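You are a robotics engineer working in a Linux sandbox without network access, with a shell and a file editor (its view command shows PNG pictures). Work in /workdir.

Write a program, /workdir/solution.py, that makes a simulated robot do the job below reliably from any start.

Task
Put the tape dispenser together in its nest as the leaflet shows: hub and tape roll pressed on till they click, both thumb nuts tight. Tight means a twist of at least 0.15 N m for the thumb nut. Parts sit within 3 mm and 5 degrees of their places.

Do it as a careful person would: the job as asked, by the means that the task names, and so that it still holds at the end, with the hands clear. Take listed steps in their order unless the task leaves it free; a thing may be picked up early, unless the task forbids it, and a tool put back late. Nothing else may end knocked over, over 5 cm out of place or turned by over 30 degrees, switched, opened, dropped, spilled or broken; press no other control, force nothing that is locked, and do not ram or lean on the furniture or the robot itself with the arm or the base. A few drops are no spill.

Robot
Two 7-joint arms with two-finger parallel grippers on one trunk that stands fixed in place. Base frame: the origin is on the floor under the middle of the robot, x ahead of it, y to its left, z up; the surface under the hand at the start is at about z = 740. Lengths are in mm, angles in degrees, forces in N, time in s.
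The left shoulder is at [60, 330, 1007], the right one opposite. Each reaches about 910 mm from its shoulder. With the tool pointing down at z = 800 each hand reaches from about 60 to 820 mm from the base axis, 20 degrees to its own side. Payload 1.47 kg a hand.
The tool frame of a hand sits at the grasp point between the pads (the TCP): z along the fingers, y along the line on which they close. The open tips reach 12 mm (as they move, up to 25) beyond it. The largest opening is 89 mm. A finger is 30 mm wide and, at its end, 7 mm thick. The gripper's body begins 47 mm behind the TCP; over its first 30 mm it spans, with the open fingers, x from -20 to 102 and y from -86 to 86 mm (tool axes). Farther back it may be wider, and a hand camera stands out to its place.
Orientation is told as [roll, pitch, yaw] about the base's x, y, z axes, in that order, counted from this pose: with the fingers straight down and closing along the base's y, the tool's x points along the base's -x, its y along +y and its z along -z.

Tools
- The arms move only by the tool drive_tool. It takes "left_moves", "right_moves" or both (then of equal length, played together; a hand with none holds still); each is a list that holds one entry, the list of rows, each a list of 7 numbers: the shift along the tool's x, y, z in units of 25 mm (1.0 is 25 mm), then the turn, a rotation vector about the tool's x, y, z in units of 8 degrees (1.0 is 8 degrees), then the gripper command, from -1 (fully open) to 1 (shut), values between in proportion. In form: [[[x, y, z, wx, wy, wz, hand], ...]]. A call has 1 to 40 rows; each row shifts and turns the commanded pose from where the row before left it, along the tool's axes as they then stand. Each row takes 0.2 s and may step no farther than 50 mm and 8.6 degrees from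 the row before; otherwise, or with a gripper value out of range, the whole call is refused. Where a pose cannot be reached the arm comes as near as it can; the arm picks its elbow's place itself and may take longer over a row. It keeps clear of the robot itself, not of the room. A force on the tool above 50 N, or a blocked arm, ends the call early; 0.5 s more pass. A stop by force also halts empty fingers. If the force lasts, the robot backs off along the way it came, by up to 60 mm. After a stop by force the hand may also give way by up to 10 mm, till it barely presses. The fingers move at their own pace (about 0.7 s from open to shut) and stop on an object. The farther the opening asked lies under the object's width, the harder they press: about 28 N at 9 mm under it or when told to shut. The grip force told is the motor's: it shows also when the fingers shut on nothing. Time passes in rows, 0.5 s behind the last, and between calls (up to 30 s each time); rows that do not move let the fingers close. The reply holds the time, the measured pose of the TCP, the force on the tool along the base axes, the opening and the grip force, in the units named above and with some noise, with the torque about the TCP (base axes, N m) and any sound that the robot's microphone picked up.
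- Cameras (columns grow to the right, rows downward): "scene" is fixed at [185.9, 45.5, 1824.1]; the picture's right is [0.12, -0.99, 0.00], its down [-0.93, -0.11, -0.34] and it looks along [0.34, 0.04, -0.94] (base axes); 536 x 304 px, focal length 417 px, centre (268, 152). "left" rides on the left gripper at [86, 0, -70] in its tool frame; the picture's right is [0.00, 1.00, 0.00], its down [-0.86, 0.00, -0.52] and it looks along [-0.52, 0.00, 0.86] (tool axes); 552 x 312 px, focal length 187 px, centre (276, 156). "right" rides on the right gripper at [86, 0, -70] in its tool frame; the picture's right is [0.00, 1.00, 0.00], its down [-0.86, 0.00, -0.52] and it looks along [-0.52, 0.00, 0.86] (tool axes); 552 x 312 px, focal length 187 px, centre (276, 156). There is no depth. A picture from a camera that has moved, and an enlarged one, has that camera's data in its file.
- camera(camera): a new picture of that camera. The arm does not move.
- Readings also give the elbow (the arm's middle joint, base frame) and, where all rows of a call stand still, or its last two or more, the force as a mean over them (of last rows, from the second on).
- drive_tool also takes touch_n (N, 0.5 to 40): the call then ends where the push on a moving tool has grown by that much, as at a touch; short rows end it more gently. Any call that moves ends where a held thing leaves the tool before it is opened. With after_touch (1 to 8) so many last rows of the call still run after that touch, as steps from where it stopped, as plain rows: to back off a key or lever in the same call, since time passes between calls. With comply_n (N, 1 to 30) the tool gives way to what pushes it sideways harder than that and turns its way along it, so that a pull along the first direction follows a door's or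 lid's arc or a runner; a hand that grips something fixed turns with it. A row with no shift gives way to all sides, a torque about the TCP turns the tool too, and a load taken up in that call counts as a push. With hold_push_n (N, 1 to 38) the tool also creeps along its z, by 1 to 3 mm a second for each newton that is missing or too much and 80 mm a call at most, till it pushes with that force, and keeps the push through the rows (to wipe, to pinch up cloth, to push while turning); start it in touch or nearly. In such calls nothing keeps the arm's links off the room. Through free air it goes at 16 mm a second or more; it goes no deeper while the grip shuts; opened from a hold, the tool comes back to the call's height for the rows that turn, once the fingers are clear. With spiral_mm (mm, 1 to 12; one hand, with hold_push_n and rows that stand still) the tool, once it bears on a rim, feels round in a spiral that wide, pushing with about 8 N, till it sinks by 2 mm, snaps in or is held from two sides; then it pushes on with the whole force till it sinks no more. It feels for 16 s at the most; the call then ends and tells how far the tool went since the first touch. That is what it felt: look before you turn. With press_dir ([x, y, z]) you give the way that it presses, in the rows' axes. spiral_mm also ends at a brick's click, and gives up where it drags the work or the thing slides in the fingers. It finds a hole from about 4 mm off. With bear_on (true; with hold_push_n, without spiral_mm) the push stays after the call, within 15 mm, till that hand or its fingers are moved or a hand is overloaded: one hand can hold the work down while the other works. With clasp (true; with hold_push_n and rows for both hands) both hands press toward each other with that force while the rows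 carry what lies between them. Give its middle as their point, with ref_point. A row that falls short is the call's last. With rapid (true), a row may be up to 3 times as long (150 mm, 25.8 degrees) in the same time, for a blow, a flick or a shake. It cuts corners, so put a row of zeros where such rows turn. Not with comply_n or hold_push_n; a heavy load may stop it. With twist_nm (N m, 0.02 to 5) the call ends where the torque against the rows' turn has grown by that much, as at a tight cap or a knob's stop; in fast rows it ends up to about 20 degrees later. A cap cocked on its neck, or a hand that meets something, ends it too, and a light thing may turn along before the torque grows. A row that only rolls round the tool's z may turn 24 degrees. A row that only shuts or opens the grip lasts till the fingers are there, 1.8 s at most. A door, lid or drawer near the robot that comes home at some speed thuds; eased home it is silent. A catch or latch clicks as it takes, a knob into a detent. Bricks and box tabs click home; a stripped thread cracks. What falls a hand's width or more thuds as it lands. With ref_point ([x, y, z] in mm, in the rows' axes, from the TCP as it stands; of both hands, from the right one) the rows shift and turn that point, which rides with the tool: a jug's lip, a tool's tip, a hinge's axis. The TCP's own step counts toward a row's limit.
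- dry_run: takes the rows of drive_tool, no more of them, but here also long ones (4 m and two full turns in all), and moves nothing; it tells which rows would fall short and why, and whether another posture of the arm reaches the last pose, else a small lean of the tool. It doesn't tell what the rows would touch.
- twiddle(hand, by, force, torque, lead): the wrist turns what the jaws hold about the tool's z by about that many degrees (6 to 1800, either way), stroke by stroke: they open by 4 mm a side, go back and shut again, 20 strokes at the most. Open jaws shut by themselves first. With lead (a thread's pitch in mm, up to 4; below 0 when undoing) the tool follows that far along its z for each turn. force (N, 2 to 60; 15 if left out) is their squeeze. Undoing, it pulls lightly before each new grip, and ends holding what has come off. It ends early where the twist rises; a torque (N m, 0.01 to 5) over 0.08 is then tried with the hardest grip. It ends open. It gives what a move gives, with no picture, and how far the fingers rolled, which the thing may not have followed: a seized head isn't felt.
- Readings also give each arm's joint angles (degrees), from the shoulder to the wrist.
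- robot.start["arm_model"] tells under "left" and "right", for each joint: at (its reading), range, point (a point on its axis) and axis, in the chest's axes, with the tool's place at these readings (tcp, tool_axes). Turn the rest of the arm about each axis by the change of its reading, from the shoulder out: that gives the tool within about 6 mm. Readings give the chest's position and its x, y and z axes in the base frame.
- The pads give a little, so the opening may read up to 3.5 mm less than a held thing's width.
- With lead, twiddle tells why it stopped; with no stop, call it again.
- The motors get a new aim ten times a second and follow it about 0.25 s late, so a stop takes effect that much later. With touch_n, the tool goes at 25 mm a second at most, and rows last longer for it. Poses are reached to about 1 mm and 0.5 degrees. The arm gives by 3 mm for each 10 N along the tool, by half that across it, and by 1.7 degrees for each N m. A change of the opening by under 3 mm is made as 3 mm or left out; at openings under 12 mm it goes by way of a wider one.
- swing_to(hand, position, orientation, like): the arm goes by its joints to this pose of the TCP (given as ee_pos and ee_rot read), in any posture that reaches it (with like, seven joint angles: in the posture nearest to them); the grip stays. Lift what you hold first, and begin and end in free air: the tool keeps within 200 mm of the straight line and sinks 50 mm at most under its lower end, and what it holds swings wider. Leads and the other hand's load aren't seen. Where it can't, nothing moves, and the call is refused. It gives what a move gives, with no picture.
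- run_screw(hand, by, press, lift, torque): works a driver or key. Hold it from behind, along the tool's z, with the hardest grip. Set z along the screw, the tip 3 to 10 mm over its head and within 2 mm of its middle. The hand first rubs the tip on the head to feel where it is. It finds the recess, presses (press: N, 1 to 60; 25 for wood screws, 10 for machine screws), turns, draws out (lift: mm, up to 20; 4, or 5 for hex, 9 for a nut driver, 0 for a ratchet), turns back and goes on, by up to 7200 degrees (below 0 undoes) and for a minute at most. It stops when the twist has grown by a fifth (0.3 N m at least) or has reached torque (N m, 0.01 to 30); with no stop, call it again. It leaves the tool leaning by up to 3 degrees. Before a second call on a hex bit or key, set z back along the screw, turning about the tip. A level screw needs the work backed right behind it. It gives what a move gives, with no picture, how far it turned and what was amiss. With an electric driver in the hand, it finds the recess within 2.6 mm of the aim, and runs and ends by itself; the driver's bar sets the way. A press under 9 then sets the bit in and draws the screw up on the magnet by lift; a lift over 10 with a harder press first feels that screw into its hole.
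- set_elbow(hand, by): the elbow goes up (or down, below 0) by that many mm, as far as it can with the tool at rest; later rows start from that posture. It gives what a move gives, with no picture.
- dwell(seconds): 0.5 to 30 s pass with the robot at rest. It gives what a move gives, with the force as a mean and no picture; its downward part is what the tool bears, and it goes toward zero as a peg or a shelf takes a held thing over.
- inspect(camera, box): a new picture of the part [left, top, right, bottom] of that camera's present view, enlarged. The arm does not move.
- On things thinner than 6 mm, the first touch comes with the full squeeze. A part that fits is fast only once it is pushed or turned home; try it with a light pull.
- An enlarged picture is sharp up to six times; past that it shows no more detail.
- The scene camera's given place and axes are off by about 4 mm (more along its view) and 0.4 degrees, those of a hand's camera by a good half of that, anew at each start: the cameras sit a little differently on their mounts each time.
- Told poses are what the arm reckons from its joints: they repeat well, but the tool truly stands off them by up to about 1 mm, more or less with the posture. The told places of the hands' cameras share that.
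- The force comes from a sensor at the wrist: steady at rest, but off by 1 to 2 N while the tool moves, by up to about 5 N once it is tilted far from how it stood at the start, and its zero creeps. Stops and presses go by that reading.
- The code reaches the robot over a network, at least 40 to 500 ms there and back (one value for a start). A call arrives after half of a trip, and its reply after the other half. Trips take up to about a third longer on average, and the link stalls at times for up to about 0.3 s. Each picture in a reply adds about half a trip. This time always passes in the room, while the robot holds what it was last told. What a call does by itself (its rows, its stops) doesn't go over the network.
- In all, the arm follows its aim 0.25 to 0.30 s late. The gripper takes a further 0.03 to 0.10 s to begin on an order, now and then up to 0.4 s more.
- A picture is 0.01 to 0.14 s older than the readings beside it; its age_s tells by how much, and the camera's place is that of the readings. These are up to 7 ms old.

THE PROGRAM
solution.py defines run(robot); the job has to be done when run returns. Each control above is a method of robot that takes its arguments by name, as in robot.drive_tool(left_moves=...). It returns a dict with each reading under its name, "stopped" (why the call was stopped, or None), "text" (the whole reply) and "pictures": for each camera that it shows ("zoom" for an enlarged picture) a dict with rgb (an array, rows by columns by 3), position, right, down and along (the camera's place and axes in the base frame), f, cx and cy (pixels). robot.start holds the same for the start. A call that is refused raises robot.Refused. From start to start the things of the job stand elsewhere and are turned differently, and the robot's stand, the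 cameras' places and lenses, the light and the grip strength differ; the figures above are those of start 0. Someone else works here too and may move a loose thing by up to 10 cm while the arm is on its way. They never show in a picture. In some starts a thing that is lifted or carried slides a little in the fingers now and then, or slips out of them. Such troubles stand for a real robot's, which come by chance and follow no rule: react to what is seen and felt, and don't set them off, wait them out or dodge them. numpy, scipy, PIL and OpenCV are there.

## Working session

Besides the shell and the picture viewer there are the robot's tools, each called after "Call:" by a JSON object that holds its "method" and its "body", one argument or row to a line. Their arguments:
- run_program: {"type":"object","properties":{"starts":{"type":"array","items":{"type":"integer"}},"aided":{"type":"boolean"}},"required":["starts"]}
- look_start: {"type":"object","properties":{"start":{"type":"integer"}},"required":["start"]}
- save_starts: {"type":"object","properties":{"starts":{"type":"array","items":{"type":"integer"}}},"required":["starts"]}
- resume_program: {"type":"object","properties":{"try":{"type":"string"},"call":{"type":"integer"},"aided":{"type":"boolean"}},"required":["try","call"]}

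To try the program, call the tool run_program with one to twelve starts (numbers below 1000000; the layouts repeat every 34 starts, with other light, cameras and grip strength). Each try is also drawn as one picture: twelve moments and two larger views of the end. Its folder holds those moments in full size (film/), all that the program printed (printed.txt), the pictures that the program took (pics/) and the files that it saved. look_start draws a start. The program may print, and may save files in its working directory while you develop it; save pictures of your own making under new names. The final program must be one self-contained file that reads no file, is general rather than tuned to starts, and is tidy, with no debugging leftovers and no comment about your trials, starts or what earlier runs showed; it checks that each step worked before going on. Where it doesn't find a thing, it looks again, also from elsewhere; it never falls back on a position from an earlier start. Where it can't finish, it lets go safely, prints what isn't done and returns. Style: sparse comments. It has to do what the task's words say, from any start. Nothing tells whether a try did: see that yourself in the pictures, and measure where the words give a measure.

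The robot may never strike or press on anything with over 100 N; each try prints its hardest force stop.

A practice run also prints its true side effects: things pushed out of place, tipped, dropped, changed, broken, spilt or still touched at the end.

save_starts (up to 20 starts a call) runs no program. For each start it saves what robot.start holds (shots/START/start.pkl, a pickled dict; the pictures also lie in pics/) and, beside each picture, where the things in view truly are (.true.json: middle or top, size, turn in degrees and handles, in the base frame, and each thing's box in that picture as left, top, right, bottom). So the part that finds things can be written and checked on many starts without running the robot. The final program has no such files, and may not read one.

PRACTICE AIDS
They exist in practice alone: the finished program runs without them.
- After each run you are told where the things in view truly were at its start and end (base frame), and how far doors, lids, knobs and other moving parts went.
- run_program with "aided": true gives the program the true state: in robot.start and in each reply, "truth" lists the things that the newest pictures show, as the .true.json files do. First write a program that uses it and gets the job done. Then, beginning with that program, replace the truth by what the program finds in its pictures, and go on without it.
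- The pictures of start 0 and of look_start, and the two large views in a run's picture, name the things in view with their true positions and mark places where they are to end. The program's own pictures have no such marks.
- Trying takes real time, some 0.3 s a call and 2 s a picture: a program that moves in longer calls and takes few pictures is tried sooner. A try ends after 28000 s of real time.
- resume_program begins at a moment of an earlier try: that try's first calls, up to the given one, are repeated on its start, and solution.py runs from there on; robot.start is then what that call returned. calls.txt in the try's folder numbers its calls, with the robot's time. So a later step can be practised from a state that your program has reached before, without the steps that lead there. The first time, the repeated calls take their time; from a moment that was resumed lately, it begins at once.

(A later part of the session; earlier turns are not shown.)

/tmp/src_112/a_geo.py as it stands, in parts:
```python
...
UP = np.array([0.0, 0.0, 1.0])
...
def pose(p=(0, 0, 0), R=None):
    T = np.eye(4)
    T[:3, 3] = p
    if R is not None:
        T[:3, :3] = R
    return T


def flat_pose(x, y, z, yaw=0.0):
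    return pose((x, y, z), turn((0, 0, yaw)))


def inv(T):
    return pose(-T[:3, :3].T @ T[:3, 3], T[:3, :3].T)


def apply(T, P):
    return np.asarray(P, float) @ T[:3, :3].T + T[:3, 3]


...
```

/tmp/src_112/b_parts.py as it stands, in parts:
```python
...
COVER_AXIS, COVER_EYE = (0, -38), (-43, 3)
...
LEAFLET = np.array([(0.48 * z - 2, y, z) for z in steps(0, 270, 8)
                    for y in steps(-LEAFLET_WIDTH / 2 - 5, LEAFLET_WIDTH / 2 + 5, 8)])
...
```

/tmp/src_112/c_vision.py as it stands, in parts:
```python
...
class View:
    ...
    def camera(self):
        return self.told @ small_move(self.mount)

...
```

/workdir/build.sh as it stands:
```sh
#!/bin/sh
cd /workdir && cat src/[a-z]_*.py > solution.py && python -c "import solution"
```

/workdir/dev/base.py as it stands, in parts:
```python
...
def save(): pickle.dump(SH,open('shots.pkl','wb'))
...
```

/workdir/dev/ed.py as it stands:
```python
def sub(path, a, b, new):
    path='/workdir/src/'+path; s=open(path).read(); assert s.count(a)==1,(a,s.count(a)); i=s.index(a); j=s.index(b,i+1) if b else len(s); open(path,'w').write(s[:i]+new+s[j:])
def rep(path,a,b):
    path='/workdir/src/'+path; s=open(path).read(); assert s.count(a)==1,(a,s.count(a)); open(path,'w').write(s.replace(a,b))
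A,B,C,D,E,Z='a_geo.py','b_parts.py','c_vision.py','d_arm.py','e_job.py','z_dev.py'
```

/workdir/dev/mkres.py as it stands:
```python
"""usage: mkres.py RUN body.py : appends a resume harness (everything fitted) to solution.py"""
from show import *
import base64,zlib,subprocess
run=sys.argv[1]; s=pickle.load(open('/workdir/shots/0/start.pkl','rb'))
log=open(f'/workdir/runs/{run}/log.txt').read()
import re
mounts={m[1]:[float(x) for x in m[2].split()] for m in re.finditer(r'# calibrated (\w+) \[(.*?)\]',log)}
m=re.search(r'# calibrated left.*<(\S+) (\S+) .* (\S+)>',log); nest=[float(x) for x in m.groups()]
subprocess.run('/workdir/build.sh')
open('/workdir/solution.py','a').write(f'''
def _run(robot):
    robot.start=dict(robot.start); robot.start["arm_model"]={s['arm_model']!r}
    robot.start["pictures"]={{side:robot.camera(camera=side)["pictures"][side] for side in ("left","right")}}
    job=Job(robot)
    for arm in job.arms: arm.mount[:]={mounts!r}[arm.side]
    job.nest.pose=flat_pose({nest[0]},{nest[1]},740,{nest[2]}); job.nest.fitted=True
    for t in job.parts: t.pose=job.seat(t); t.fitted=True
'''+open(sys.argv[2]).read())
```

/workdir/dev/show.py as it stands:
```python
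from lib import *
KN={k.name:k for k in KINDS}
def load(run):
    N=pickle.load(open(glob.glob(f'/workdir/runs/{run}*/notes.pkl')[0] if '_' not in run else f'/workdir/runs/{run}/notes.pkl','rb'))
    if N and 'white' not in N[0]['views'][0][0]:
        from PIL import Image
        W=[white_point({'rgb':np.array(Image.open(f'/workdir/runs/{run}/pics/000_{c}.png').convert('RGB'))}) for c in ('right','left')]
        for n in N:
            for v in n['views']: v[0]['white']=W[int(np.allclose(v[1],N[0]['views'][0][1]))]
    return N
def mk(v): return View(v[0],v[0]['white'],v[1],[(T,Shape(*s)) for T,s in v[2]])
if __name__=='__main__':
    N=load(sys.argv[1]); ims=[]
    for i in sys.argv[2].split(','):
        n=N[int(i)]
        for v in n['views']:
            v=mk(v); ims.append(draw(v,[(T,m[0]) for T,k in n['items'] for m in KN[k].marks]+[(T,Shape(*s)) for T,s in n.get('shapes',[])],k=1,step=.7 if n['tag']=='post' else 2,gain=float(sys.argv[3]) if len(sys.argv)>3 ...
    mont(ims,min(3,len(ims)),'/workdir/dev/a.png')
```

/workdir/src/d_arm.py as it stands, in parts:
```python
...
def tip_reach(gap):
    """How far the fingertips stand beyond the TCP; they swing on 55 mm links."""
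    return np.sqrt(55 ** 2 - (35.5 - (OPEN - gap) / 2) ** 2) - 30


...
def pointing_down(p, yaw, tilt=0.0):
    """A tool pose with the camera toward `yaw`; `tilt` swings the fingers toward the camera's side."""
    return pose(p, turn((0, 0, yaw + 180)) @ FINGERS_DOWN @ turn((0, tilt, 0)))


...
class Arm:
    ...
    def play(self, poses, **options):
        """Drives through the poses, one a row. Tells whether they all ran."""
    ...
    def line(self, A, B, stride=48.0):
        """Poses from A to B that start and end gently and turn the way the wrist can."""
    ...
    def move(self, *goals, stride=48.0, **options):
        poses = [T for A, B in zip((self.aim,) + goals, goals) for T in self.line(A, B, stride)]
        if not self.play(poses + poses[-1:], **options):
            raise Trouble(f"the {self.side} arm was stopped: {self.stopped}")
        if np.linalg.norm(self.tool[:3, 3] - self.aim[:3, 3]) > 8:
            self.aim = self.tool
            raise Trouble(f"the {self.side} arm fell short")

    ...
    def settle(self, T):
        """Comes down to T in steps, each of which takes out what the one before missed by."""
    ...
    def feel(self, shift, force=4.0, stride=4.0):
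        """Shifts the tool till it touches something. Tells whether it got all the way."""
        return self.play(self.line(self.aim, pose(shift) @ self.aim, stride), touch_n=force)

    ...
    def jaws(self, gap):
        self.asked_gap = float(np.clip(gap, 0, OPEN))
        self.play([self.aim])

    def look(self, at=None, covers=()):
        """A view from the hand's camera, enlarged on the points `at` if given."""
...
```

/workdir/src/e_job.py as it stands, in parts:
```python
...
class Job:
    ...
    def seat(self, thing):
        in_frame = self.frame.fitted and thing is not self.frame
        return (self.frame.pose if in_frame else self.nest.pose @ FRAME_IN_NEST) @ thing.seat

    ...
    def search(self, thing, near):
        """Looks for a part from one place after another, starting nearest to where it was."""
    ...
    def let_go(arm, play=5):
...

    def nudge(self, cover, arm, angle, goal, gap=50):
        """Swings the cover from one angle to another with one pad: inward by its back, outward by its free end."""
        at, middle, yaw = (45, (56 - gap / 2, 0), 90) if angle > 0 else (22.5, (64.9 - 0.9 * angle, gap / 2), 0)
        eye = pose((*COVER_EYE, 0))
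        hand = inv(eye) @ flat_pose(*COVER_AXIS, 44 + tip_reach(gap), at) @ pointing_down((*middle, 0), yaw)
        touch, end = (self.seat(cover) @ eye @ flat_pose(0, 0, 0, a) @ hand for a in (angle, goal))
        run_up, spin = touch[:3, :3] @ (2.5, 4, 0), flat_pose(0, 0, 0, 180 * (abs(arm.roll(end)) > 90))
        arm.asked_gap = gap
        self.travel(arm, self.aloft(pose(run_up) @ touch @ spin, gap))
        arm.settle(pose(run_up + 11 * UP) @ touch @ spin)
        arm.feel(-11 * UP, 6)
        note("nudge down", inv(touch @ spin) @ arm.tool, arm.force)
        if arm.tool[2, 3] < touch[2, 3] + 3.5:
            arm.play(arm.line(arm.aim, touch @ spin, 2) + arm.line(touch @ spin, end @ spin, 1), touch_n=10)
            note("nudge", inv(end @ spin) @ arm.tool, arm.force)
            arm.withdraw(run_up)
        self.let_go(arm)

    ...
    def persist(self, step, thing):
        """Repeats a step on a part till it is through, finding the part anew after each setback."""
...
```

Call:
{"method": "run_program", "body": {
  "starts": [201,202,203,204,205,206]
}}

```text
start 201: the program ran to its end; ended at 1234 s after 822 calls; force stops 0; side effects: none; picture: runs/116_start201/film.png
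truly, at the start (base frame, mm): dispenser frame middle [449.0, 333.0, 776.0], turned 148.0 degrees; guide sleeve middle [721.0, 360.0, 765.0], turned -38.0 degrees; rubber roller middle [662.0, 354.0, 765.0], turned 168.0 degrees; palm cover middle [689.0, 479.0, 765.0], turned 8.0 degrees; side plate middle [729.0, -40.0, 759.0], turned -3.0 degrees; roll hub middle [525.0, -121.0, 759.0], turned -43.0 degrees; spare tape roll middle [486.0, -272.0, 764.0], turned -142.0 degrees; thumb nut middle [868.0, -117.0, 746.0], turned 37.0 degrees; thumb nut middle [660.0, -136.0, 746.0], turned -118.0 degrees; plate rest middle [721.0, -25.0, 747.0], turned -110.0 degrees
truly, at the end (base frame, mm): dispenser frame middle [593.0, 142.0, 788.0], turned -89.0 degrees; guide sleeve middle [545.0, 169.0, 783.0], turned -65.0 degrees; rubber roller middle [557.0, 194.0, 783.0], turned -130.0 degrees; palm cover middle [627.0, 116.0, 783.0], turned -91.0 degrees; side plate middle [593.0, 181.0, 815.0], turned -89.0 degrees; roll hub middle [590.0, 116.0, 777.0], turned -28.0 degrees; spare tape roll middle [590.0, 116.0, 784.0], turned -110.0 degrees; thumb nut middle [631.0, 159.0, 819.0], turned -161.0 degrees; thumb nut middle [557.0, 193.0, 818.0], turned -158.0 degrees
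The dispenser is assembled.

start 202: the program ran to its end; ended at 1474 s after 850 calls; force stops 0; side effects: none; picture: runs/116_start202/film.png
truly, at the start (base frame, mm): dispenser frame middle [415.0, 78.0, 776.0], turned -78.0 degrees; guide sleeve middle [676.0, 228.0, 765.0], turned 167.0 degrees; rubber roller middle [707.0, 136.0, 765.0], turned 141.0 degrees; palm cover middle [595.0, 215.0, 765.0], turned -139.0 degrees; side plate middle [698.0, -167.0, 756.0], turned -82.0 degrees; roll hub middle [741.0, -364.0, 759.0], turned -84.0 degrees; spare tape roll middle [381.0, -110.0, 764.0], turned -82.0 degrees; thumb nut middle [373.0, -207.0, 746.0], turned -61.0 degrees; thumb nut middle [659.0, -419.0, 746.0], turned -37.0 degrees; plate rest middle [722.0, -204.0, 747.0], turned -58.0 degrees
truly, at the end (base frame, mm): dispenser frame middle [593.0, -8.0, 788.0], turned -89.0 degrees; guide sleeve middle [545.0, 19.0, 783.0], turned 151.0 degrees; rubber roller middle [557.0, 44.0, 783.0], turned 53.0 degrees; palm cover middle [628.0, -34.0, 783.0], turned -90.0 degrees; side plate middle [593.0, 31.0, 815.0], turned -89.0 degrees; roll hub middle [590.0, -34.0, 777.0], turned -68.0 degrees; spare tape roll middle [590.0, -34.0, 784.0], turned -95.0 degrees; thumb nut middle [631.0, 9.0, 819.0], turned -178.0 degrees; thumb nut middle [557.0, 43.0, 818.0], turned -38.0 degrees
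The dispenser is assembled.

start 203: the program ran to its end; ended at 1358 s after 797 calls; force stops 0; side effects: none; picture: runs/116_start203/film.png
truly, at the start (base frame, mm): dispenser frame middle [511.0, 402.0, 776.0], turned -68.0 degrees; guide sleeve middle [475.0, 117.0, 765.0], turned 44.0 degrees; rubber roller middle [738.0, 81.0, 765.0], turned 86.0 degrees; palm cover middle [724.0, 284.0, 765.0], turned 37.0 degrees; side plate middle [363.0, -245.0, 746.0], turned 89.0 degrees; roll hub middle [594.0, -117.0, 759.0], turned -128.0 degrees; spare tape roll middle [727.0, -265.0, 764.0], turned -21.0 degrees; thumb nut middle [498.0, -151.0, 746.0], turned -77.0 degrees; thumb nut middle [423.0, -25.0, 746.0], turned 160.0 degrees; plate rest middle [710.0, -130.0, 747.0], turned -90.0 degrees
truly, at the end (base frame, mm): dispenser frame middle [593.0, 42.0, 788.0], turned -89.0 degrees; guide sleeve middle [545.0, 69.0, 783.0], turned 45.0 degrees; rubber roller middle [556.0, 93.0, 783.0], turned 131.0 degrees; palm cover middle [628.0, 16.0, 783.0], turned -90.0 degrees; side plate middle [593.0, 81.0, 815.0], turned -89.0 degrees; roll hub middle [591.0, 15.0, 777.0], turned -97.0 degrees; spare tape roll middle [591.0, 15.0, 784.0], turned 12.0 degrees; thumb nut middle [556.0, 93.0, 818.0], turned -67.0 degrees; thumb nut middle [631.0, 59.0, 819.0], turned -12.0 degrees
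The dispenser is assembled.

start 204: the program ran to its end; ended at 1378 s after 934 calls; force stops 0; side effects: none; picture: runs/116_start204/film.png
truly, at the start (base frame, mm): dispenser frame middle [442.0, 372.0, 776.0], turned 23.0 degrees; guide sleeve middle [660.0, 329.0, 765.0], turned 39.0 degrees; rubber roller middle [737.0, 173.0, 765.0], turned -19.0 degrees; palm cover middle [714.0, -111.0, 765.0], turned -177.0 degrees; side plate middle [755.0, -233.0, 746.0], turned 87.0 degrees; roll hub middle [448.0, 120.0, 759.0], turned 40.0 degrees; spare tape roll middle [507.0, -72.0, 764.0], turned -115.0 degrees; thumb nut middle [607.0, -115.0, 746.0], turned -11.0 degrees; thumb nut middle [607.0, -63.0, 746.0], turned 28.0 degrees; plate rest middle [710.0, -30.0, 747.0], turned -90.0 degrees
truly, at the end (base frame, mm): dispenser frame middle [593.0, 142.0, 788.0], turned -89.0 degrees; guide sleeve middle [545.0, 169.0, 783.0], turned 8.0 degrees; rubber roller middle [557.0, 193.0, 783.0], turned 44.0 degrees; palm cover middle [629.0, 116.0, 783.0], turned -89.0 degrees; side plate middle [593.0, 181.0, 815.0], turned -89.0 degrees; roll hub middle [590.0, 115.0, 777.0], turned 40.0 degrees; spare tape roll middle [590.0, 115.0, 784.0], turned -100.0 degrees; thumb nut middle [556.0, 193.0, 818.0], turned 15.0 degrees; thumb nut middle [631.0, 159.0, 819.0], turned 115.0 degrees
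The dispenser is assembled.

start 205: the program ran to its end; ended at 1461 s after 835 calls; force stops 0; side effects: none; picture: runs/116_start205/film.png
truly, at the start (base frame, mm): dispenser frame middle [508.0, 196.0, 776.0], turned 164.0 degrees; guide sleeve middle [731.0, 35.0, 765.0], turned 141.0 degrees; rubber roller middle [727.0, 143.0, 765.0], turned -16.0 degrees; palm cover middle [712.0, -44.0, 765.0], turned -46.0 degrees; side plate middle [751.0, -403.0, 746.0], turned 23.0 degrees; roll hub middle [562.0, -166.0, 759.0], turned -26.0 degrees; spare tape roll middle [425.0, -300.0, 764.0], turned -72.0 degrees; thumb nut middle [730.0, -259.0, 746.0], turned -86.0 degrees; thumb nut middle [571.0, -342.0, 746.0], turned 13.0 degrees; plate rest middle [710.0, -180.0, 747.0], turned -90.0 degrees
truly, at the end (base frame, mm): dispenser frame middle [593.0, -9.0, 788.0], turned -89.0 degrees; guide sleeve middle [545.0, 19.0, 783.0], turned -155.0 degrees; rubber roller middle [556.0, 43.0, 783.0], turned -104.0 degrees; palm cover middle [629.0, -35.0, 783.0], turned -89.0 degrees; side plate middle [593.0, 31.0, 815.0], turned -89.0 degrees; roll hub middle [591.0, -35.0, 777.0], turned -26.0 degrees; spare tape roll middle [591.0, -35.0, 784.0], turned -56.0 degrees; thumb nut middle [556.0, 43.0, 819.0], turned -95.0 degrees; thumb nut middle [631.0, 9.0, 819.0], turned -88.0 degrees
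The dispenser is assembled.

start 206: the program ran to its end; ended at 1117 s after 758 calls; force stops 0; side effects: none; picture: runs/116_start206/film.png
truly, at the start (base frame, mm): dispenser frame middle [641.0, 433.0, 776.0], turned 40.0 degrees; guide sleeve middle [736.0, 227.0, 765.0], turned 123.0 degrees; rubber roller middle [489.0, 271.0, 765.0], turned 81.0 degrees; palm cover middle [593.0, 274.0, 765.0], turned 84.0 degrees; side plate middle [439.0, 33.0, 746.0], turned -118.0 degrees; roll hub middle [499.0, -133.0, 759.0], turned 23.0 degrees; spare tape roll middle [746.0, -326.0, 764.0], turned 6.0 degrees; thumb nut middle [736.0, -159.0, 746.0], turned -131.0 degrees; thumb nut middle [633.0, -119.0, 746.0], turned 177.0 degrees; plate rest middle [710.0, -80.0, 747.0], turned -90.0 degrees
truly, at the end (base frame, mm): dispenser frame middle [593.0, 91.0, 788.0], turned -89.0 degrees; guide sleeve middle [544.0, 118.0, 783.0], turned 110.0 degrees; rubber roller middle [557.0, 142.0, 783.0], turned 70.0 degrees; palm cover middle [628.0, 65.0, 783.0], turned -91.0 degrees; side plate middle [593.0, 131.0, 815.0], turned -89.0 degrees; roll hub middle [591.0, 65.0, 777.0], turned 38.0 degrees; spare tape roll middle [591.0, 65.0, 784.0], turned 35.0 degrees; thumb nut middle [556.0, 142.0, 818.0], turned 118.0 degrees; thumb nut middle [631.0, 109.0, 819.0], turned 54.0 degrees
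The dispenser is assembled.
```

```bash
cd /workdir; cat > dev/nb.py <<'EOF'
import sys,glob,re
for d in sorted(glob.glob(f'/workdir/runs/{sys.argv[1]}*')):
    o=[];bear=False;tq=''
    for l in open(d+'/log.txt'):
        if 'twist_nm' in l:
            try: tq=l.split('] [')[3].split(']')[0].split(',')[2]
            except: tq='?'
        if l.startswith('# bear'): bear=True
        elif l.startswith('# stroke'):
            w=l.split()
            if float(w[2])>2050: o.append('%s%d%s'%('b'*bear,float(w[2]),'!' if w[4]=='False' else '(%d)'%round(100*float(tq))))
            bear=False
        elif l.startswith('# first'): o.append(l.split()[2][0]+' |')
        elif l.startswith('# PROBE'): o.append('\n   '+l[2:].strip())
        elif o and l.startswith('# TROUBLE'): o.append('<'+l[10:50].strip()+'>')
        elif o and l.startswith('# cover'): o.append('cov'+re.search(r'(\S+)>',l)[1])
        elif o and l.startswith('# seated'): o.append('seat'+l.split('>')[2].split()[0])
        elif o and l.startswith('# plan disp'): o.append('RESEAT')
    print(d[-12:],' '.join(o).replace(' \n  ',''))
EOF
python dev/nb.py 116
```

```text
116_start201 2094(8) 2153(4) 2178! 2180! 2193(24) 2207(21) 2220(25) 2220! l | seat1.09 2150! 2155! b2179(12) b2202(13) b2226(13) b2249(15) b2270! b2294(19) b2317(18) b2341(27) b2344! b2346! b2347! 2361(27) 2374(27) 2387(28) 2387! l | seat1.16 cov-3.3 cov-2.6 cov-1.6 cov-1.1 seat1.31 PROBE B [23 19 -18 -20 -16] PROBE A [27 32 -13 -1 -1]
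116_start202 2101(0) 2161(1) 2180! 2182! 2196(13) 2209(13) 2223(11) 2223! r | seat1.12 2157! 2165! b2188(3) b2212(4) b2236(7) b2260(8) b2284(9) b2307(9) b2331! b2337! b2344! 2346! 2349! 2353! 2353! r | seat0.79 cov-4.0 cov-2.5 cov-0.5 seat6.92 RESEAT cov-2.9 cov-2.6 cov-1.8 cov-0.5 seat1.81 PROBE B [20 18 -9 -10 -10] PROBE A [15 24 -20 -8 -8]
116_start203 2055(0) 2112(0) 2169(0) 2185! 2186! 2199(27) 2212(26) 2225(26) 2226! l | seat1.46 2146! 2161! b2185(4) b2209(8) b2232(12) b2256(5) b2280(11) b2303(12) b2327(11) b2350! b2369! b2379! 2393(15) 2406(10) 2420(13) 2421! l | seat1.30 cov-3.6 cov-2.3 cov-1.9 cov-0.5 seat1.97 PROBE B [17 24 -17 -21 -25] PROBE A [29 36 -12 -17 -4]
116_start204 2082(1) 2145(2) 2172! 2173! 2174! 2176! 2178! 2179! l | seat0.78 <the left arm was stopped: stopped in row> <the left arm was stopped: stopped in row> 2143! 2173(13) 2175! 2177! b2201(9) b2225(11) b2249(11) b2272(11) b2296(12) b2314! b2318! b2323! 2336(17) 2350(17) 2363(17) 2364! l | seat1.32 cov-2.9 cov-2.7 cov-2.2 cov-1.8 cov0.8 seat8.73 RESEAT cov-2.2 cov-1.4 cov0.4 seat2.01 PROBE B [14 13 -7 -7 -7] PROBE A [23 12 -20 -5 -5]
116_start205 2092(1) 2152(2) 2165! 2166! 2180(35) 2193(33) 2206! 2207! r | seat0.90 2154! 2169! b2192(9) b2216(9) b2239(11) b2263(10) b2287(13) b2310(10) b2328! b2334! b2341! 2344! 2347! 2350! 2352! r | seat1.36 cov-2.8 cov-2.8 cov-1.1 seat6.69 RESEAT cov-3.8 cov-2.3 cov-2.1 cov-0.2 seat1.68 PROBE B [24 18 -6 -9 -8] PROBE A [35 31 -14 -8 -16]
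116_start206 2058(-1) 2115(0) 2172(1) 2223! 2237! 2251(13) 2264(19) 2277(19) 2278! r | seat0.93 2139! 2145! b2169(4) b2193(10) b2217(8) b2240(11) b2264(5) b2288(7) b2312(11) b2335(9) b2348! b2350! b2353! 2366(20) 2379(21) 2393(20) 2393! l | seat0.86 cov-3.3 cov-0.7 seat1.16 PROBE B [21 33 -16 -20 -26] PROBE A [20 19 -6 -6 -6]
```

```bash
cd /workdir; for s in 205 204 206; do echo $s; awk '/^# first/{n++} n>=2' runs/116_start$s/log.txt | grep -E '^# (nudge|cover|seated|down|spiral)' | cut -c1-130; done; grep -B3 -A1 'TROUBLE' runs/116_start204/log.txt | cut -c1-330 | tail -n 12; grep -n -E '^# (bear|first)' runs/116_start205/log.txt | head -3;  grep -B5 -m1 '^# bear' runs/116_start205/log.txt | cut -c1-120
```

```text
205
# seated <-0.0 0.3 0.1|0.0 0.0 0.0> <0.4 -0.0 0.9|0.1 0.3 0.3> 1.36 [0.88 0.90 0.86] @53
# cover <-0.0 -2.2 0.0|0.0 0.0 -2.8> [0.95] @56
# nudge down <-2.8 -4.3 0.9|0.0 -0.0 -0.2> [0.50 0.40 -0.30]
# nudge <1.7 -1.0 0.5|0.3 0.4 -0.4> [-4.90 0.00 2.00]
# cover <-0.4 -2.0 -0.1|-0.0 0.0 -2.8> [0.96] @58
# nudge down <2.4 4.1 1.4|-0.0 0.1 -0.4> [0.00 0.70 0.00]
# nudge <1.5 0.1 1.2|-0.1 0.0 -0.1> [0.40 0.80 0.20]
# cover <-0.4 -0.5 -0.1|-0.0 -0.0 -1.1> [0.93] @60
# seated <-0.0 0.1 -0.1|0.0 -0.0 -0.0> <0.2 0.5 3.4|-2.2 1.1 4.1> 6.69 [0.88 0.91 0.86] @61
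# down <-0.1 1.1 -1.6|0.1 0.2 0.2> [-2.20 0.90 3.50]
# cover <0.3 -3.8 0.1|0.0 0.0 -3.8> [0.88] @63
# nudge down <-2.2 -4.3 -0.3|0.1 0.1 0.4> [0.50 0.40 0.30]
# nudge <1.5 -1.7 -0.9|0.5 0.3 0.2> [-4.40 0.60 1.50]
# cover <-0.1 -2.0 0.1|0.0 -0.0 -2.3> [0.91] @65
# nudge down <2.5 3.7 -0.1|0.1 -0.2 0.2> [0.60 0.60 0.20]
# nudge <-1.9 2.4 0.1|-0.6 -0.3 0.2> [-5.20 1.10 1.00]
# cover <-0.1 -1.7 0.0|0.0 -0.0 -2.1> [0.91] @67
# nudge down <1.9 3.8 0.8|0.1 -0.3 0.5> [0.30 0.20 0.30]
# nudge <-1.1 2.1 0.8|-0.5 -0.3 0.4> [-6.50 0.50 1.90]
# cover <0.1 -0.3 0.0|0.0 0.0 -0.2> [0.92] @69
# seated <-0.0 0.1 -0.1|0.0 0.0 0.0> <-0.4 0.7 1.1|0.2 0.3 1.2> 1.68 [0.88 0.91 0.87] @70
204
# seated <0.1 0.4 0.0|0.0 0.0 0.0> <0.5 -0.2 0.2|-0.3 0.1 0.6> 1.32 [0.88 0.89 0.88] @65
# cover <0.0 -2.7 0.0|0.0 0.0 -2.9> [0.95] @68
# nudge down <2.5 3.9 0.5|0.0 -0.0 -0.3> [0.10 -0.50 -0.30]
# nudge <-0.6 1.2 1.0|-0.2 -0.4 0.1> [-4.90 -0.50 0.10]
# cover <-0.0 -2.4 -0.1|0.0 0.0 -2.7> [0.94] @70
# nudge down <2.2 3.9 0.2|0.0 -0.2 -0.4> [-0.20 -0.50 -0.40]
# nudge <-0.3 1.9 0.9|-0.2 -0.0 -0.1> [-5.10 -0.50 0.40]
# cover <-0.0 -1.9 -0.0|0.0 0.0 -2.2> [0.94] @72
# nudge down <2.1 4.1 -0.2|0.1 -0.0 -0.4> [0.20 -0.50 -0.40]
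# nudge <0.1 0.9 0.2|-0.1 -0.3 -0.0> [-3.70 -0.40 0.20]
# cover <-0.1 -1.5 -0.1|0.0 0.0 -1.8> [0.94] @74
# nudge down <2.3 4.0 0.0|0.0 -0.1 -0.3> [0.00 -0.50 0.00]
# nudge <0.0 0.2 0.1|-0.2 -0.0 0.1> [-2.90 -0.80 0.20]
# cover <-0.7 1.0 0.0|-0.0 -0.0 0.8> [0.91] @76
# seated <-0.0 0.1 -0.1|0.0 -0.0 0.0> <0.2 0.5 2.7|-2.6 0.8 5.4> 8.73 [0.88 0.90 0.88] @77
# down <-0.1 -0.4 0.3|-0.3 0.3 -0.3> [-1.90 0.40 0.60]
# cover <-0.3 -1.8 0.1|0.0 -0.0 -2.2> [0.89] @79
# nudge down <2.7 4.0 -0.1|0.0 -0.1 -0.2> [0.00 -0.60 -0.40]
# nudge <-0.5 -0.4 0.4|-0.3 -0.2 0.0> [-1.90 -0.80 -0.30]
# cover <-0.0 -0.9 -0.0|-0.0 -0.0 -1.4> [0.86] @81
# nudge down <2.4 4.1 0.0|0.0 -0.1 -0.1> [0.00 -0.70 0.00]
# nudge <0.2 -0.7 -0.1|0.2 -0.1 -0.1> [-1.80 -1.10 0.00]
# cover <0.0 0.2 -0.0|0.0 0.0 0.4> [0.89] @83
# seated <0.2 0.3 0.1|0.0 -0.0 0.0> <0.2 0.5 0.1|-0.0 -0.0 1.5> 2.01 [0.89 0.89 0.88] @84
206
# seated <-1.1 -1.9 0.3|0.0 0.0 -0.2> <0.4 0.2 0.7|-0.0 0.1 0.2> 0.86 [0.89 0.92 0.87] @49
# cover <-0.2 -2.8 0.0|0.0 0.0 -3.3> [0.95] @52
# nudge down <1.9 4.1 -0.8|-0.0 0.2 -0.5> [1.00 0.30 0.20]
# nudge <1.5 -0.1 -0.5|-0.0 0.3 -0.3> [0.60 0.50 0.00]
# cover <0.3 -0.9 0.1|0.0 0.0 -0.7> [0.96] @54
# seated <-0.0 0.0 0.2|0.0 0.0 0.0> <0.4 0.2 1.1|0.0 0.1 0.4> 1.16 [0.89 0.92 0.88] @55
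--
# closed 22.70 <0.0 -0.1 -0.5|-0.1 0.0 0.2>
545 drive_tool left_moves=5 -> t=779.2 [606.1,-63.4,778.8] [-0.1,0.0,150.2] [0.4,-0.3,-0.2] [0.06,0.06,0.0] 22.7 [32.1,53.2,5.8,68.9,-5.6,58.2,8.8] | 
546 drive_tool left_moves=12 -> t=781.8 [625.6,106.5,866.1] [0.1,0.0,161.5] [0.5,-0.3,-0.1] [0.06,0.07,0.0] 0.0 [19.3,32.1,2.9,89.7,-1.7,58.3,4.1] | heard: thud / stopped in row 9 (left hand): the held thing left the tool; the commanded pose is now the measured one
# TROUBLE the left arm was stopped: stopped in row 9 (left hand): the held thing left the tool; the commanded pose is now the measured one 
547 drive_tool left_moves=1 -> t=783.2 [625.4,106.3,866.1] [0.0,0.0,161.5] [0.2,-0.1,0.0] [0.02,0.02,0.0] 88.8 [19.3,32.1,2.9,89.7,-1.8,58.3,4.1] | 
--
# closed 22.40 <-0.2 -0.4 0.3|0.1 -0.1 -0.0>
581 drive_tool left_moves=5 -> t=835.0 [618.0,1.3,778.8] [0.0,63.1,-131.7] [-0.4,-0.2,-0.2] [0.03,-0.04,-0.02] 22.4 [50.6,59.4,-2.9,73.6,-63.1,75.5,131.0] | 
582 drive_tool left_moves=39 -> t=836.3 [618.4,1.5,867.3] [-0.7,61.8,-132.4] [0.0,-0.2,-0.5] [0.07,-0.06,0.01] 0.0 [50.5,48.8,-2.7,77.2,-61.2,78.1,124.2] | stopped in row 5 (left hand): the held thing left the tool; the commanded pose is now the measured one
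# TROUBLE the left arm was stopped: stopped in row 5 (left hand): the held thing left the tool; the commanded pose is now the measured one 
583 drive_tool left_moves=1 -> t=837.8 [618.2,1.5,867.2] [-0.6,61.8,-132.3] [-0.4,-0.3,-0.1] [0.03,-0.03,-0.01] 88.8 [50.5,48.7,-2.7,77.3,-61.2,78.0,124.3] | 
674:# first right <556.7 44.3 841.3|180.0 0.0 19.0>
818:# bear [-0.59 -0.42 -3.72] [2.10 1.10 6.50]
827:# bear [-0.69 -1.22 -3.72] [1.30 1.00 6.20]
600 drive_tool right_moves=2 -> t=1031.5 [630.8,8.6,842.0] [0.2,0.1,-77.2] [0.0,0.7,-0.2] [-0.1,0.0,0.01] 26.9 [17.4,47.
601 drive_tool right_moves=16 -> t=1035.6 [629.6,8.9,841.1] [-0.1,0.1,171.9] [0.0,0.5,-0.1] [-0.07,0.0,0.0] 26.9 [30.4,4
602 drive_tool right_moves=7 touch_n=3 -> t=1037.7 [630.2,9.1,838.1] [-0.1,0.1,171.9] [-0.3,0.3,0.3] [-0.09,-0.02,0.01] 
603 drive_tool right_moves=9 -> t=1040.3 [629.5,8.5,837.7] [-0.3,0.1,171.9] [1.3,1.5,5.2] [-0.04,0.0,0.0] 26.9 [30.2,45.
604 drive_tool right_moves=6 -> t=1042.4 [629.5,8.4,837.6] [-0.3,-0.3,171.8] [2.1,1.6,6.4] [0.02,-0.05,-0.01] 27.1 [30.1
# bear [-0.59 -0.42 -3.72] [2.10 1.10 6.50]
```

```bash
cd /workdir; for d in runs/042* runs/041*; do echo -n "$(basename $d | cut -c10-): "; grep -E '^# (cover|plan thumb|plan side)' $d/log.txt | sed -E 's/^# cover.* (\S+)>.*/\1/; s/^# plan (.).*/\1/' | tr '\n' ' '; echo; done | head -24;  for d in runs/116*; do echo -n "$(basename $d | cut -c10-): "; grep -E '^# (cover|plan thumb|plan side)' $d/log.txt | sed -E 's/^# cover.* (\S+)>.*/\1/; s/^# plan (.).*/\1/' | tr '\n' ' '; echo; done
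```

```text
173: 4.9 -1.0 s t t -3.2 -2.3 -1.0 
174: 2.5 -0.3 s s t t -3.2 -0.1 
175: 0.1 s s t t -3.4 -0.5 
176: -2.3 -0.0 s s t t -3.4 0.5 
177: s s 2.3 -0.2 s s t t -3.7 0.1 
178: 2.5 0.5 s s t t -3.2 -1.0 
179: 1.5 0.1 s t t -3.4 -0.3 
180: 0.8 s t t -3.1 -0.2 
181: 1.2 0.2 s s t t -1.7 -0.6 
182: 2.1 -1.3 -1.4 0.3 s t t -2.9 -1.0 
183: 0.4 s t t -3.3 -0.1 
184: 1.4 0.3 s t t -3.0 -0.8 
161: 0.9 s t t -3.2 -0.6 
162: 2.6 -1.3 -0.4 s t t -3.5 -0.1 
163: 1.1 s t t -3.6 -1.3 -0.6 
164: 0.8 s t t -2.4 -0.6 
165: s 1.7 -0.3 s t t -2.5 -1.1 
166: 2.0 -0.0 s t t -3.0 -0.7 
167: 2.3 -0.5 s t t t -2.9 -0.4 
168: 4.8 -1.6 0.1 s t t -1.9 -0.4 
169: 3.0 0.3 s s t t -2.3 -0.6 
170: 2.2 -0.2 s s t t -2.9 -0.2 
171: 2.6 -2.2 -0.3 s t t -2.5 -0.4 
172: 2.6 0.6 s t t -3.2 -0.4 
201: 3.7 -1.0 s t t t -3.3 -2.6 -1.6 -1.1 
202: 2.9 -0.1 s s t t -4.0 -2.5 -0.5 -2.9 -2.6 -1.8 -0.5 
203: 0.6 s t t -3.6 -2.3 -1.9 -0.5 
204: 3.9 0.1 s s t t t t t -2.9 -2.7 -2.2 -1.8 0.8 -2.2 -1.4 0.4 
205: 3.2 0.1 s t t -2.8 -2.8 -1.1 -3.8 -2.3 -2.1 -0.2 
206: -0.0 s t t -3.3 -0.7 
```

```bash
cd /workdir/dev; cat > /tmp/e.py <<'EOF'
from ed import *
sub(E,'    def nudge(self','        touch, end = (self.seat','''    def nudge(self, cover, arm, angle, goal, gap=50):
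        """Swings the cover from one angle to another with one pad: inward by its back, or outward by its free end,
        low enough not to tip the dispenser."""
        at, z, middle, yaw = (22.5, 8, (64.9 - 0.9 * angle, gap / 2), 0)
        if angle > 0:
            at, z, middle, yaw = 45, 44, (56 - gap / 2, 0), 90
        eye = pose((*COVER_EYE, 0))
        hand = inv(eye) @ flat_pose(*COVER_AXIS, z + tip_reach(gap), at) @ pointing_down((*middle, 0), yaw)
''')
rep(E,'''        arm.settle(pose(run_up + 11 * UP) @ touch @ spin)
        arm.feel(-11 * UP, 6)
''','''        arm.settle(pose(run_up + (55 - z) * UP) @ touch @ spin)
        arm.feel((z - 55) * UP, 6)
''')
rep(E,"at, z, middle, yaw = (22.5, 8, (64.9 - 0.9 * angle, gap / 2), 0)","at, z, middle, yaw = 22.5, 8, (64.9 - 0.9 * angle, gap / 2), 0")
EOF
PYTHONPATH=. python /tmp/e.py
cat > head_v.py <<'EOF'
    job.leaflet = apply(flat_pose(815, job.nest.pose[1, 3] - 20, 740, 0), LEAFLET)
    A, B = job.parts[-2:]
    arm = min(job.arms, key=lambda a: np.linalg.norm(a.tool[:3, 3] - B.middle))
    for a in job.arms:
        if a is not arm: a.aim = a.home
    def tr():
        t = robot.camera(camera=arm.side)['truth']
        f = next((x for x in t if 'frame' in x['name']), None); p = next(x for x in t if x['name'] == 'side plate')
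        n = min((x for x in t if x['name'] == 'thumb nut'), key=lambda x: np.hypot(*(x['centre'][:2] - arm.tool[:2, 3])))
        c = next((x for x in t if 'cover' in x['name']), None)
        return 'n%d p%d/%d c%s' % (n['yaw'] - p['yaw'], p['tilt'], p['centre'][2] - 800, c and int(c['yaw'] - p['yaw']))
    def fine(seq):
        start = arm.aim; arm.jaws(0); o = [tr()]
        for step in seq:
            arm.play([arm.aim @ flat_pose(0, 0, 0, step)])
            o.append(round(100 * float([l for l in _LOG if '_moves' in l][-1].split('] [')[3].split(']')[0].split(',')[2])))
        print(*o, tr()); arm.jaws(27); arm.move(start)
EOF
cat head_v.py - > /tmp/body.py <<'EOF'
    arm.asked_gap = 27
    arm.move(arm.tool @ flat_pose(0, 0, 0, 12))
    fine([-1] * 10); fine([2] * 10); fine([-1] * 5); fine([2] * 8)
    job.let_go(arm)
    job.persist(job.touch_up, job.plate)
    print(*[l[:90] for l in _LOG if l.startswith(('# nudge <', '# cover', '# seated'))], sep='\n')
EOF
python mkres.py 116_start204 /tmp/body.py; for s in 202 204 205; do awk '/^[0-9]/{c=$1} /^# first/{print c}' ../runs/116_start$s/log.txt | tr '\n' ' '; echo; done; sed -n '1,3p' ../runs/116_start204/calls.txt | cut -c1-150
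```

```text
509 695 
524 770 
493 681 
1 1.6 s drive_tool
2 3.7 s drive_tool
3 7.4 s swing_to
```

Call:
{"method": "resume_program", "body": {
  "try": "116_start204",
  "call": 770,
  "aided": true
}}

```text
start 204: the program ran to its end; ended at 1351 s after 145 calls; force stops 0; side effects: none; picture: runs/117_start204/film.png
truly, at the start (base frame, mm): dispenser frame middle [442.0, 372.0, 776.0], turned 23.0 degrees; guide sleeve middle [660.0, 329.0, 765.0], turned 39.0 degrees; rubber roller middle [737.0, 173.0, 765.0], turned -19.0 degrees; palm cover middle [714.0, -111.0, 765.0], turned -177.0 degrees; side plate middle [755.0, -233.0, 746.0], turned 87.0 degrees; roll hub middle [448.0, 120.0, 759.0], turned 40.0 degrees; spare tape roll middle [507.0, -72.0, 764.0], turned -115.0 degrees; thumb nut middle [607.0, -115.0, 746.0], turned -11.0 degrees; thumb nut middle [607.0, -63.0, 746.0], turned 28.0 degrees; plate rest middle [710.0, -30.0, 747.0], turned -90.0 degrees
truly, at the end (base frame, mm): dispenser frame middle [593.0, 141.0, 788.0], turned -89.0 degrees; guide sleeve middle [544.0, 168.0, 783.0], turned 8.0 degrees; rubber roller middle [556.0, 193.0, 783.0], turned 44.0 degrees; palm cover middle [628.0, 115.0, 783.0], turned -90.0 degrees; side plate middle [593.0, 181.0, 815.0], turned -89.0 degrees; roll hub middle [591.0, 115.0, 777.0], turned 40.0 degrees; spare tape roll middle [591.0, 115.0, 784.0], turned -99.0 degrees; thumb nut middle [556.0, 193.0, 818.0], turned 11.0 degrees; thumb nut middle [631.0, 159.0, 819.0], turned 117.0 degrees; plate rest middle [710.0, -30.0, 747.0], turned -90.0 degrees; dispenser leaflet middle [906.0, 82.0, 873.0], turned -89.0 degrees
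n200 p5/15 c-3 -12 -16 -17 -15 -18 -15 -15 -15 -16 -17 n207 p5/16 c-3
n208 p5/15 c-3 24 28 34 39 32 31 30 30 27 27 n205 p5/15 c-3
n205 p5/15 c-3 -5 -17 -19 -17 -20 n208 p5/16 c-3
n209 p5/15 c-3 26 30 32 34 32 31 29 30 n205 p5/15 c-3
# cover <-0.1 -3.4 0.1|0.0 0.0 -3.9> [0.95] @1
# nudge <0.4 0.4 -0.1|0.1 0.1 0.2> [-0.10 -0.30 -0.40]
# cover <-0.1 -2.6 -0.0|0.0 0.0 -3.2> [0.95] @3
# nudge <1.0 0.4 0.3|0.3 -0.0 0.3> [-0.20 -0.50 -0.40]
# cover <-0.0 -2.7 -0.0|0.0 0.0 -3.1> [0.94] @5
# nudge <0.7 0.1 0.2|0.3 0.3 0.4> [0.10 -0.90 -0.40]
# cover <-0.1 -2.4 0.0|0.0 0.0 -2.8> [0.94] @7
# nudge <0.3 0.8 0.1|0.2 0.3 0.5> [-0.10 -0.60 -0.40]
# cover <0.1 -2.0 -0.0|0.0 0.0 -2.3> [0.93] @9
# nudge <-0.2 -0.4 -0.5|0.1 0.3 0.5> [-0.10 -0.80 -0.40]
# cover <-0.0 -1.7 -0.0|0.0 0.0 -2.0> [0.93] @11
# nudge <0.1 0.6 -0.6|0.3 0.2 0.1> [-0.40 -0.80 -0.50]
# cover <0.2 -0.9 0.0|0.0 0.0 -1.1> [0.93] @13
# seated <0.0 0.1 0.1|0.0 -0.0 0.0> <-0.1 0.4 -0.1|-0.3 -0.0 1.4> 2.04 [0.88 0.89 0.88] @1
```

```bash
cd /workdir; grep -v '^  truth' runs/117_start204/log.txt | awk '/^# cover/{n++} n==1 || n==2' | cut -c1-150 | head -24; sed -n '/def sight_seat/,/def obstacles/p' src/e_job.py
```

```text
# cover <-0.1 -3.4 0.1|0.0 0.0 -3.9> [0.95] @1
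62 drive_tool left_moves=9 -> t=1210.1 [628.7,55.8,862.4] [-0.1,0.0,108.5] [0.1,-0.6,-0.6] [0.09,0.02,0.0] 49.6 [16.4,37.7,12.7,82.2,-8.9,61.0,-40.7] 
63 drive_tool left_moves=3 touch_n=10 -> t=1211.7 [628.7,55.7,843.9] [-0.1,0.1,108.0] [0.1,-0.5,-0.2] [0.06,0.02,0.0] 49.6 [16.4,39.0,12.5,83.3,-9.2,5
64 drive_tool left_moves=2 -> t=1212.7 [628.8,55.5,840.7] [-0.1,0.1,108.0] [0.2,-0.6,-0.3] [0.08,0.03,0.01] 49.6 [16.4,39.2,12.5,83.4,-9.3,58.3,-40.9]
65 drive_tool left_moves=2 -> t=1213.8 [628.9,55.0,838.0] [-0.1,0.1,108.0] [0.0,-0.5,-0.5] [0.07,0.0,0.01] 49.6 [16.5,39.4,12.5,83.5,-9.4,57.9,-40.8] 
66 drive_tool left_moves=2 -> t=1214.8 [630.0,56.7,834.9] [-0.1,0.1,108.0] [0.1,-0.3,-0.7] [0.04,0.02,0.01] 49.6 [16.4,39.7,12.4,83.6,-9.4,57.6,-40.9]
# settled [-0.73 -0.82 0.00] [0.48 0.44 0.00]
67 drive_tool left_moves=14 touch_n=6 -> t=1218.3 [629.7,56.3,788.3] [-0.1,0.1,108.0] [-0.1,-0.6,-0.4] [0.08,-0.01,0.0] 49.6 [16.7,43.6,11.8,85.1,-10.
# nudge down <2.2 3.5 0.0|0.1 0.1 0.4> [-0.10 -0.60 -0.40]
68 drive_tool left_moves=13 touch_n=10 -> t=1221.5 [638.7,59.3,788.4] [-0.1,0.1,112.1] [-0.1,-0.3,-0.4] [0.04,-0.02,0.0] 49.6 [17.0,44.9,10.9,82.6,-9.
# nudge <0.4 0.4 -0.1|0.1 0.1 0.2> [-0.10 -0.30 -0.40]
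69 drive_tool left_moves=4 -> t=1223.0 [635.1,55.0,788.4] [-0.2,0.1,112.1] [0.1,-0.6,-0.6] [0.1,0.01,0.0] 49.6 [17.4,44.7,10.9,83.1,-9.7,53.0,-36.8] |
70 drive_tool left_moves=10 -> t=1225.6 [634.7,54.4,862.5] [-0.3,0.2,112.1] [-0.2,-0.5,-0.5] [0.08,-0.02,-0.01] 49.6 [17.0,38.7,11.9,80.4,-8.6,61.4,-3
71 drive_tool left_moves=1 -> t=1226.8 [634.7,54.5,862.5] [-0.3,0.2,112.1] [-0.1,-0.5,-0.5] [0.07,-0.01,0.0] 88.8 [17.0,38.7,11.9,80.4,-8.6,61.4,-37.4
72 drive_tool left_moves=9 -> t=1229.3 [580.6,131.0,907.1] [0.0,0.4,158.7] [0.1,-0.5,-0.4] [0.07,0.02,0.0] 88.8 [17.0,19.5,4.4,102.0,-1.8,58.2,0.9] | 
73 inspect camera=left box=[78 0 434 202] -> t=None  | 
# nest <-0.1 -0.3 -0.0|-0.0 -0.0 0.0> 0.95
# frame <0.4 -0.0 -0.0|0.0 -0.0 -0.1> [0.87] @2
74 inspect camera=left box=[210 50 344 126] -> t=None  | 
# cover <-0.1 -2.6 -0.0|0.0 0.0 -3.2> [0.95] @3
75 drive_tool left_moves=9 -> t=1232.2 [629.6,56.8,862.2] [-0.1,0.0,109.0] [-0.2,-0.6,-0.4] [0.08,-0.02,0.0] 49.6 [16.3,37.8,12.7,82.0,-8.9,61.1,-40.3
76 drive_tool left_moves=3 touch_n=10 -> t=1233.8 [629.3,56.3,844.1] [-0.1,0.0,109.0] [0.0,-0.8,-0.5] [0.11,0.0,0.01] 49.6 [16.4,39.1,12.5,83.0,-9.2,5
77 drive_tool left_moves=2 -> t=1234.8 [630.5,56.7,841.0] [-0.1,0.0,109.0] [-0.1,-0.6,-0.2] [0.08,-0.02,0.01] 49.6 [16.4,39.4,12.4,82.9,-9.3,58.6,-40.
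78 drive_tool left_moves=2 -> t=1235.8 [630.5,57.7,838.1] [-0.1,0.0,109.0] [-0.1,-0.5,-0.4] [0.08,-0.02,0.01] 49.6 [16.3,39.5,12.4,83.3,-9.3,58.1,-40.
    def sight_seat(self, thing, arm):
        """Measures, from where the hand is now, the nest and the frame in it."""
        covers = self.covers(self.frame) + ([(arm.tool @ arm.held, thing.kind.body)] if arm.load else [])
        view = arm.look(self.nest.corners, covers + self.covers())
        nest, (match,) = fit(NEST.marks, self.nest.pose, [view], (1, 1, 0, 0, 0, 0.2))
        note("nest", inv(self.nest.pose) @ nest, match)
        if match > GOOD_MATCH:
            self.nest.pose = nest
        if not self.frame.fitted:
            return
        view.covers[1:], T = covers, self.nest.pose @ FRAME_IN_NEST
        self.frame.pose, _ = fit(NESTED_FRAME_MARKS, T, [view], (0.5, 0.5, 0, 0, 0, 0.3), 1, T @ pose(FRAME.middle),
                                 grid((1, 0.5), (1, 0.5)))
        note("frame", inv(T) @ self.frame.pose, _, views=[view], items=[(self.frame.pose, FRAME)])

    # ------------------------------------------------------------ planning

    def obstacles(self, without, near):
```

```bash
cd /workdir/dev; wc -l ../runs/117_start204/calls.txt; grep -n '1218.3' ../runs/117_start204/calls.txt; cat head_v.py - > /tmp/body.py <<'EOF'
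    from PIL import Image
    arm = job.arms[0]; arm.asked_gap = 50; cover = job.cover
    ims = []
    end = apply(job.seat(cover), [(50, -16.2, 0), (50, -16.2, 50), (45, -30, 0)])
    def snap(): ims.append(arm.look(end).picture['rgb']); print(arm.force, tr(), end=' | ')
    c = job.seat(cover) @ pose((*COVER_EYE, 0))
    snap()
    touch = arm.tool @ pose((-2.2, -3.5, 0))
    arm.move(touch); snap()
    for a in (2, 4):
        arm.move(c @ flat_pose(0, 0, 0, a) @ inv(c) @ touch, stride=1); snap()
    arm.move(arm.aim @ pose((2.5, 4, 0))); snap()
    robot.dwell(seconds=10); snap()
    Image.fromarray(np.vstack([np.hstack(ims[i:i + 2]) for i in (0, 2, 4)])).save('side.png')
EOF
python mkres.py 116_start204 /tmp/body.py
```

```text
915 ../runs/117_start204/calls.txt
837:837 1218.3 s drive_tool
```

Call:
{"method": "resume_program", "body": {
  "try": "117_start204",
  "call": 837,
  "aided": true
}}

```text
start 204: the program ran to its end; ended at 1237 s after 19 calls; force stops 0; side effects: none; picture: runs/118_start204/film.png
truly, at the start (base frame, mm): dispenser frame middle [442.0, 372.0, 776.0], turned 23.0 degrees; guide sleeve middle [660.0, 329.0, 765.0], turned 39.0 degrees; rubber roller middle [737.0, 173.0, 765.0], turned -19.0 degrees; palm cover middle [714.0, -111.0, 765.0], turned -177.0 degrees; side plate middle [755.0, -233.0, 746.0], turned 87.0 degrees; roll hub middle [448.0, 120.0, 759.0], turned 40.0 degrees; spare tape roll middle [507.0, -72.0, 764.0], turned -115.0 degrees; thumb nut middle [607.0, -115.0, 746.0], turned -11.0 degrees; thumb nut middle [607.0, -63.0, 746.0], turned 28.0 degrees; plate rest middle [710.0, -30.0, 747.0], turned -90.0 degrees
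truly, at the end (base frame, mm): dispenser frame middle [593.0, 141.0, 788.0], turned -89.0 degrees; guide sleeve middle [544.0, 168.0, 783.0], turned 8.0 degrees; rubber roller middle [556.0, 193.0, 783.0], turned 44.0 degrees; palm cover middle [626.0, 115.0, 783.0], turned -92.0 degrees; side plate middle [593.0, 180.0, 815.0], turned -89.0 degrees; roll hub middle [591.0, 115.0, 777.0], turned 40.0 degrees; spare tape roll middle [591.0, 115.0, 784.0], turned -99.0 degrees; thumb nut middle [556.0, 192.0, 818.0], turned 11.0 degrees; thumb nut middle [631.0, 159.0, 819.0], turned 117.0 degrees; plate rest middle [710.0, -30.0, 747.0], turned -90.0 degrees; dispenser leaflet middle [906.0, 82.0, 873.0], turned -89.0 degrees
[-0.1 -0.6 -0.4] n100 p5/15 c-3 | [ 0.  -0.4 -0.3] n100 p5/15 c-3 | [-1.2 -0.6 -0.5] n100 p5/15 c-3 | [ 0.1 -0.7 -0.3] n100 p5/15 c-3 | [ 0.  -0.5 -0.2] n100 p5/15 c-3 | [ 0.  -0.5 -0.2] n100 p5/15 c-3 |
```

View /workdir/runs/118_start204/side.png

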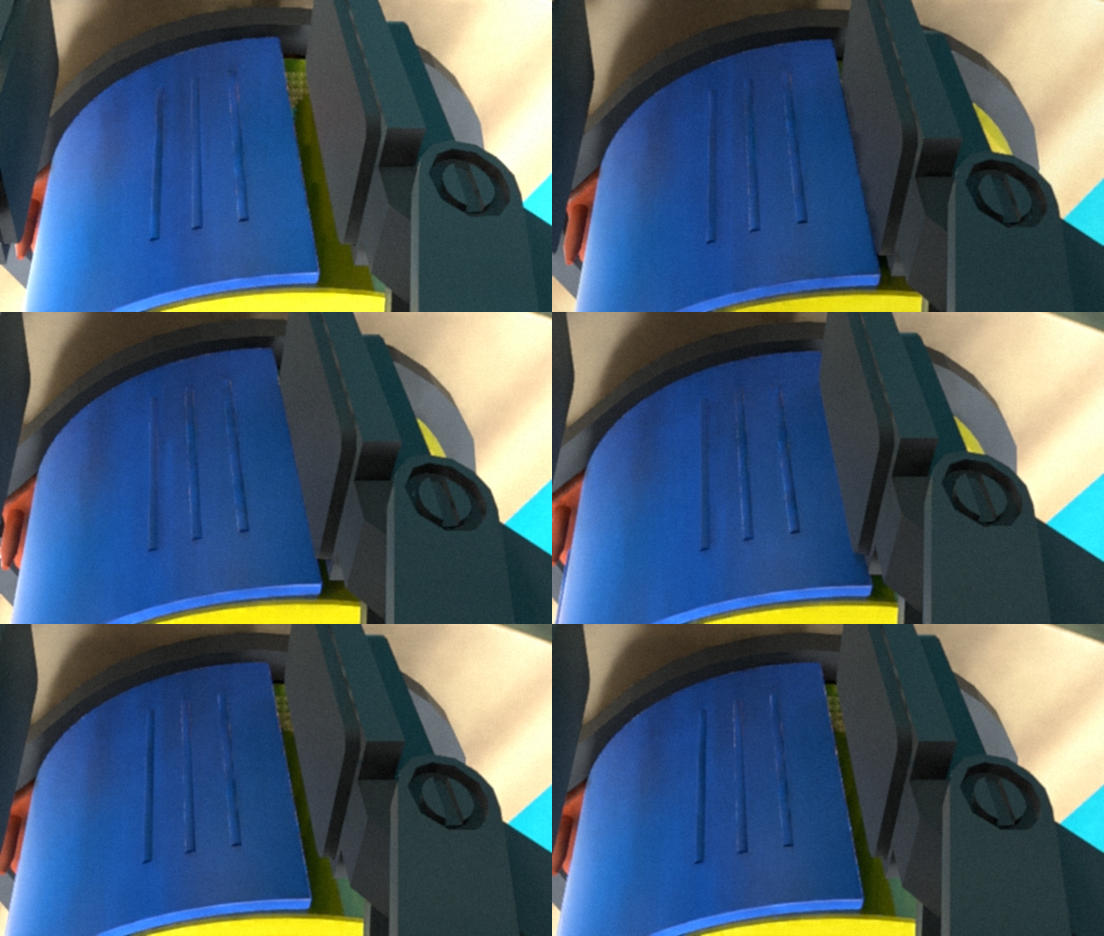

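```bash
cd /workdir/dev; cat > /tmp/e.py <<'EOF'
from ed import *
rep(E,"at, z, middle, yaw = 22.5, 8, (64.9 - 0.9 * angle, gap / 2), 0","at, z, middle, yaw = 25, 8, (64.2 - 0.9 * angle, gap / 2), 0")
rep(E,"touch[:3, :3] @ (2.5, 4, 0)","touch[:3, :3] @ (3.2, 6.5, 0)")
rep(E,'''            arm.play(arm.line(arm.aim, touch @ spin, 2) + arm.line(touch @ spin, end @ spin, 1), touch_n=10)
''','''            way = [arm.aim, touch @ pose((0, 4, 0)) @ spin, touch @ spin, end @ spin]
            arm.play([T for A, B in zip(way, way[1:]) for T in arm.line(A, B, 1.2)], touch_n=10)
''')
EOF
PYTHONPATH=. python /tmp/e.py
cat head_v.py - > /tmp/body.py <<'EOF'
    arm.asked_gap = 27
    job.let_go(arm)
    job.persist(job.touch_up, job.plate)
    print(*[l[:90] for l in _LOG if l.startswith(('# nudge <', '# cover', '# seated'))], sep='\n')
EOF
python mkres.py 116_start204 /tmp/body.py
```

```text
(no output)
```

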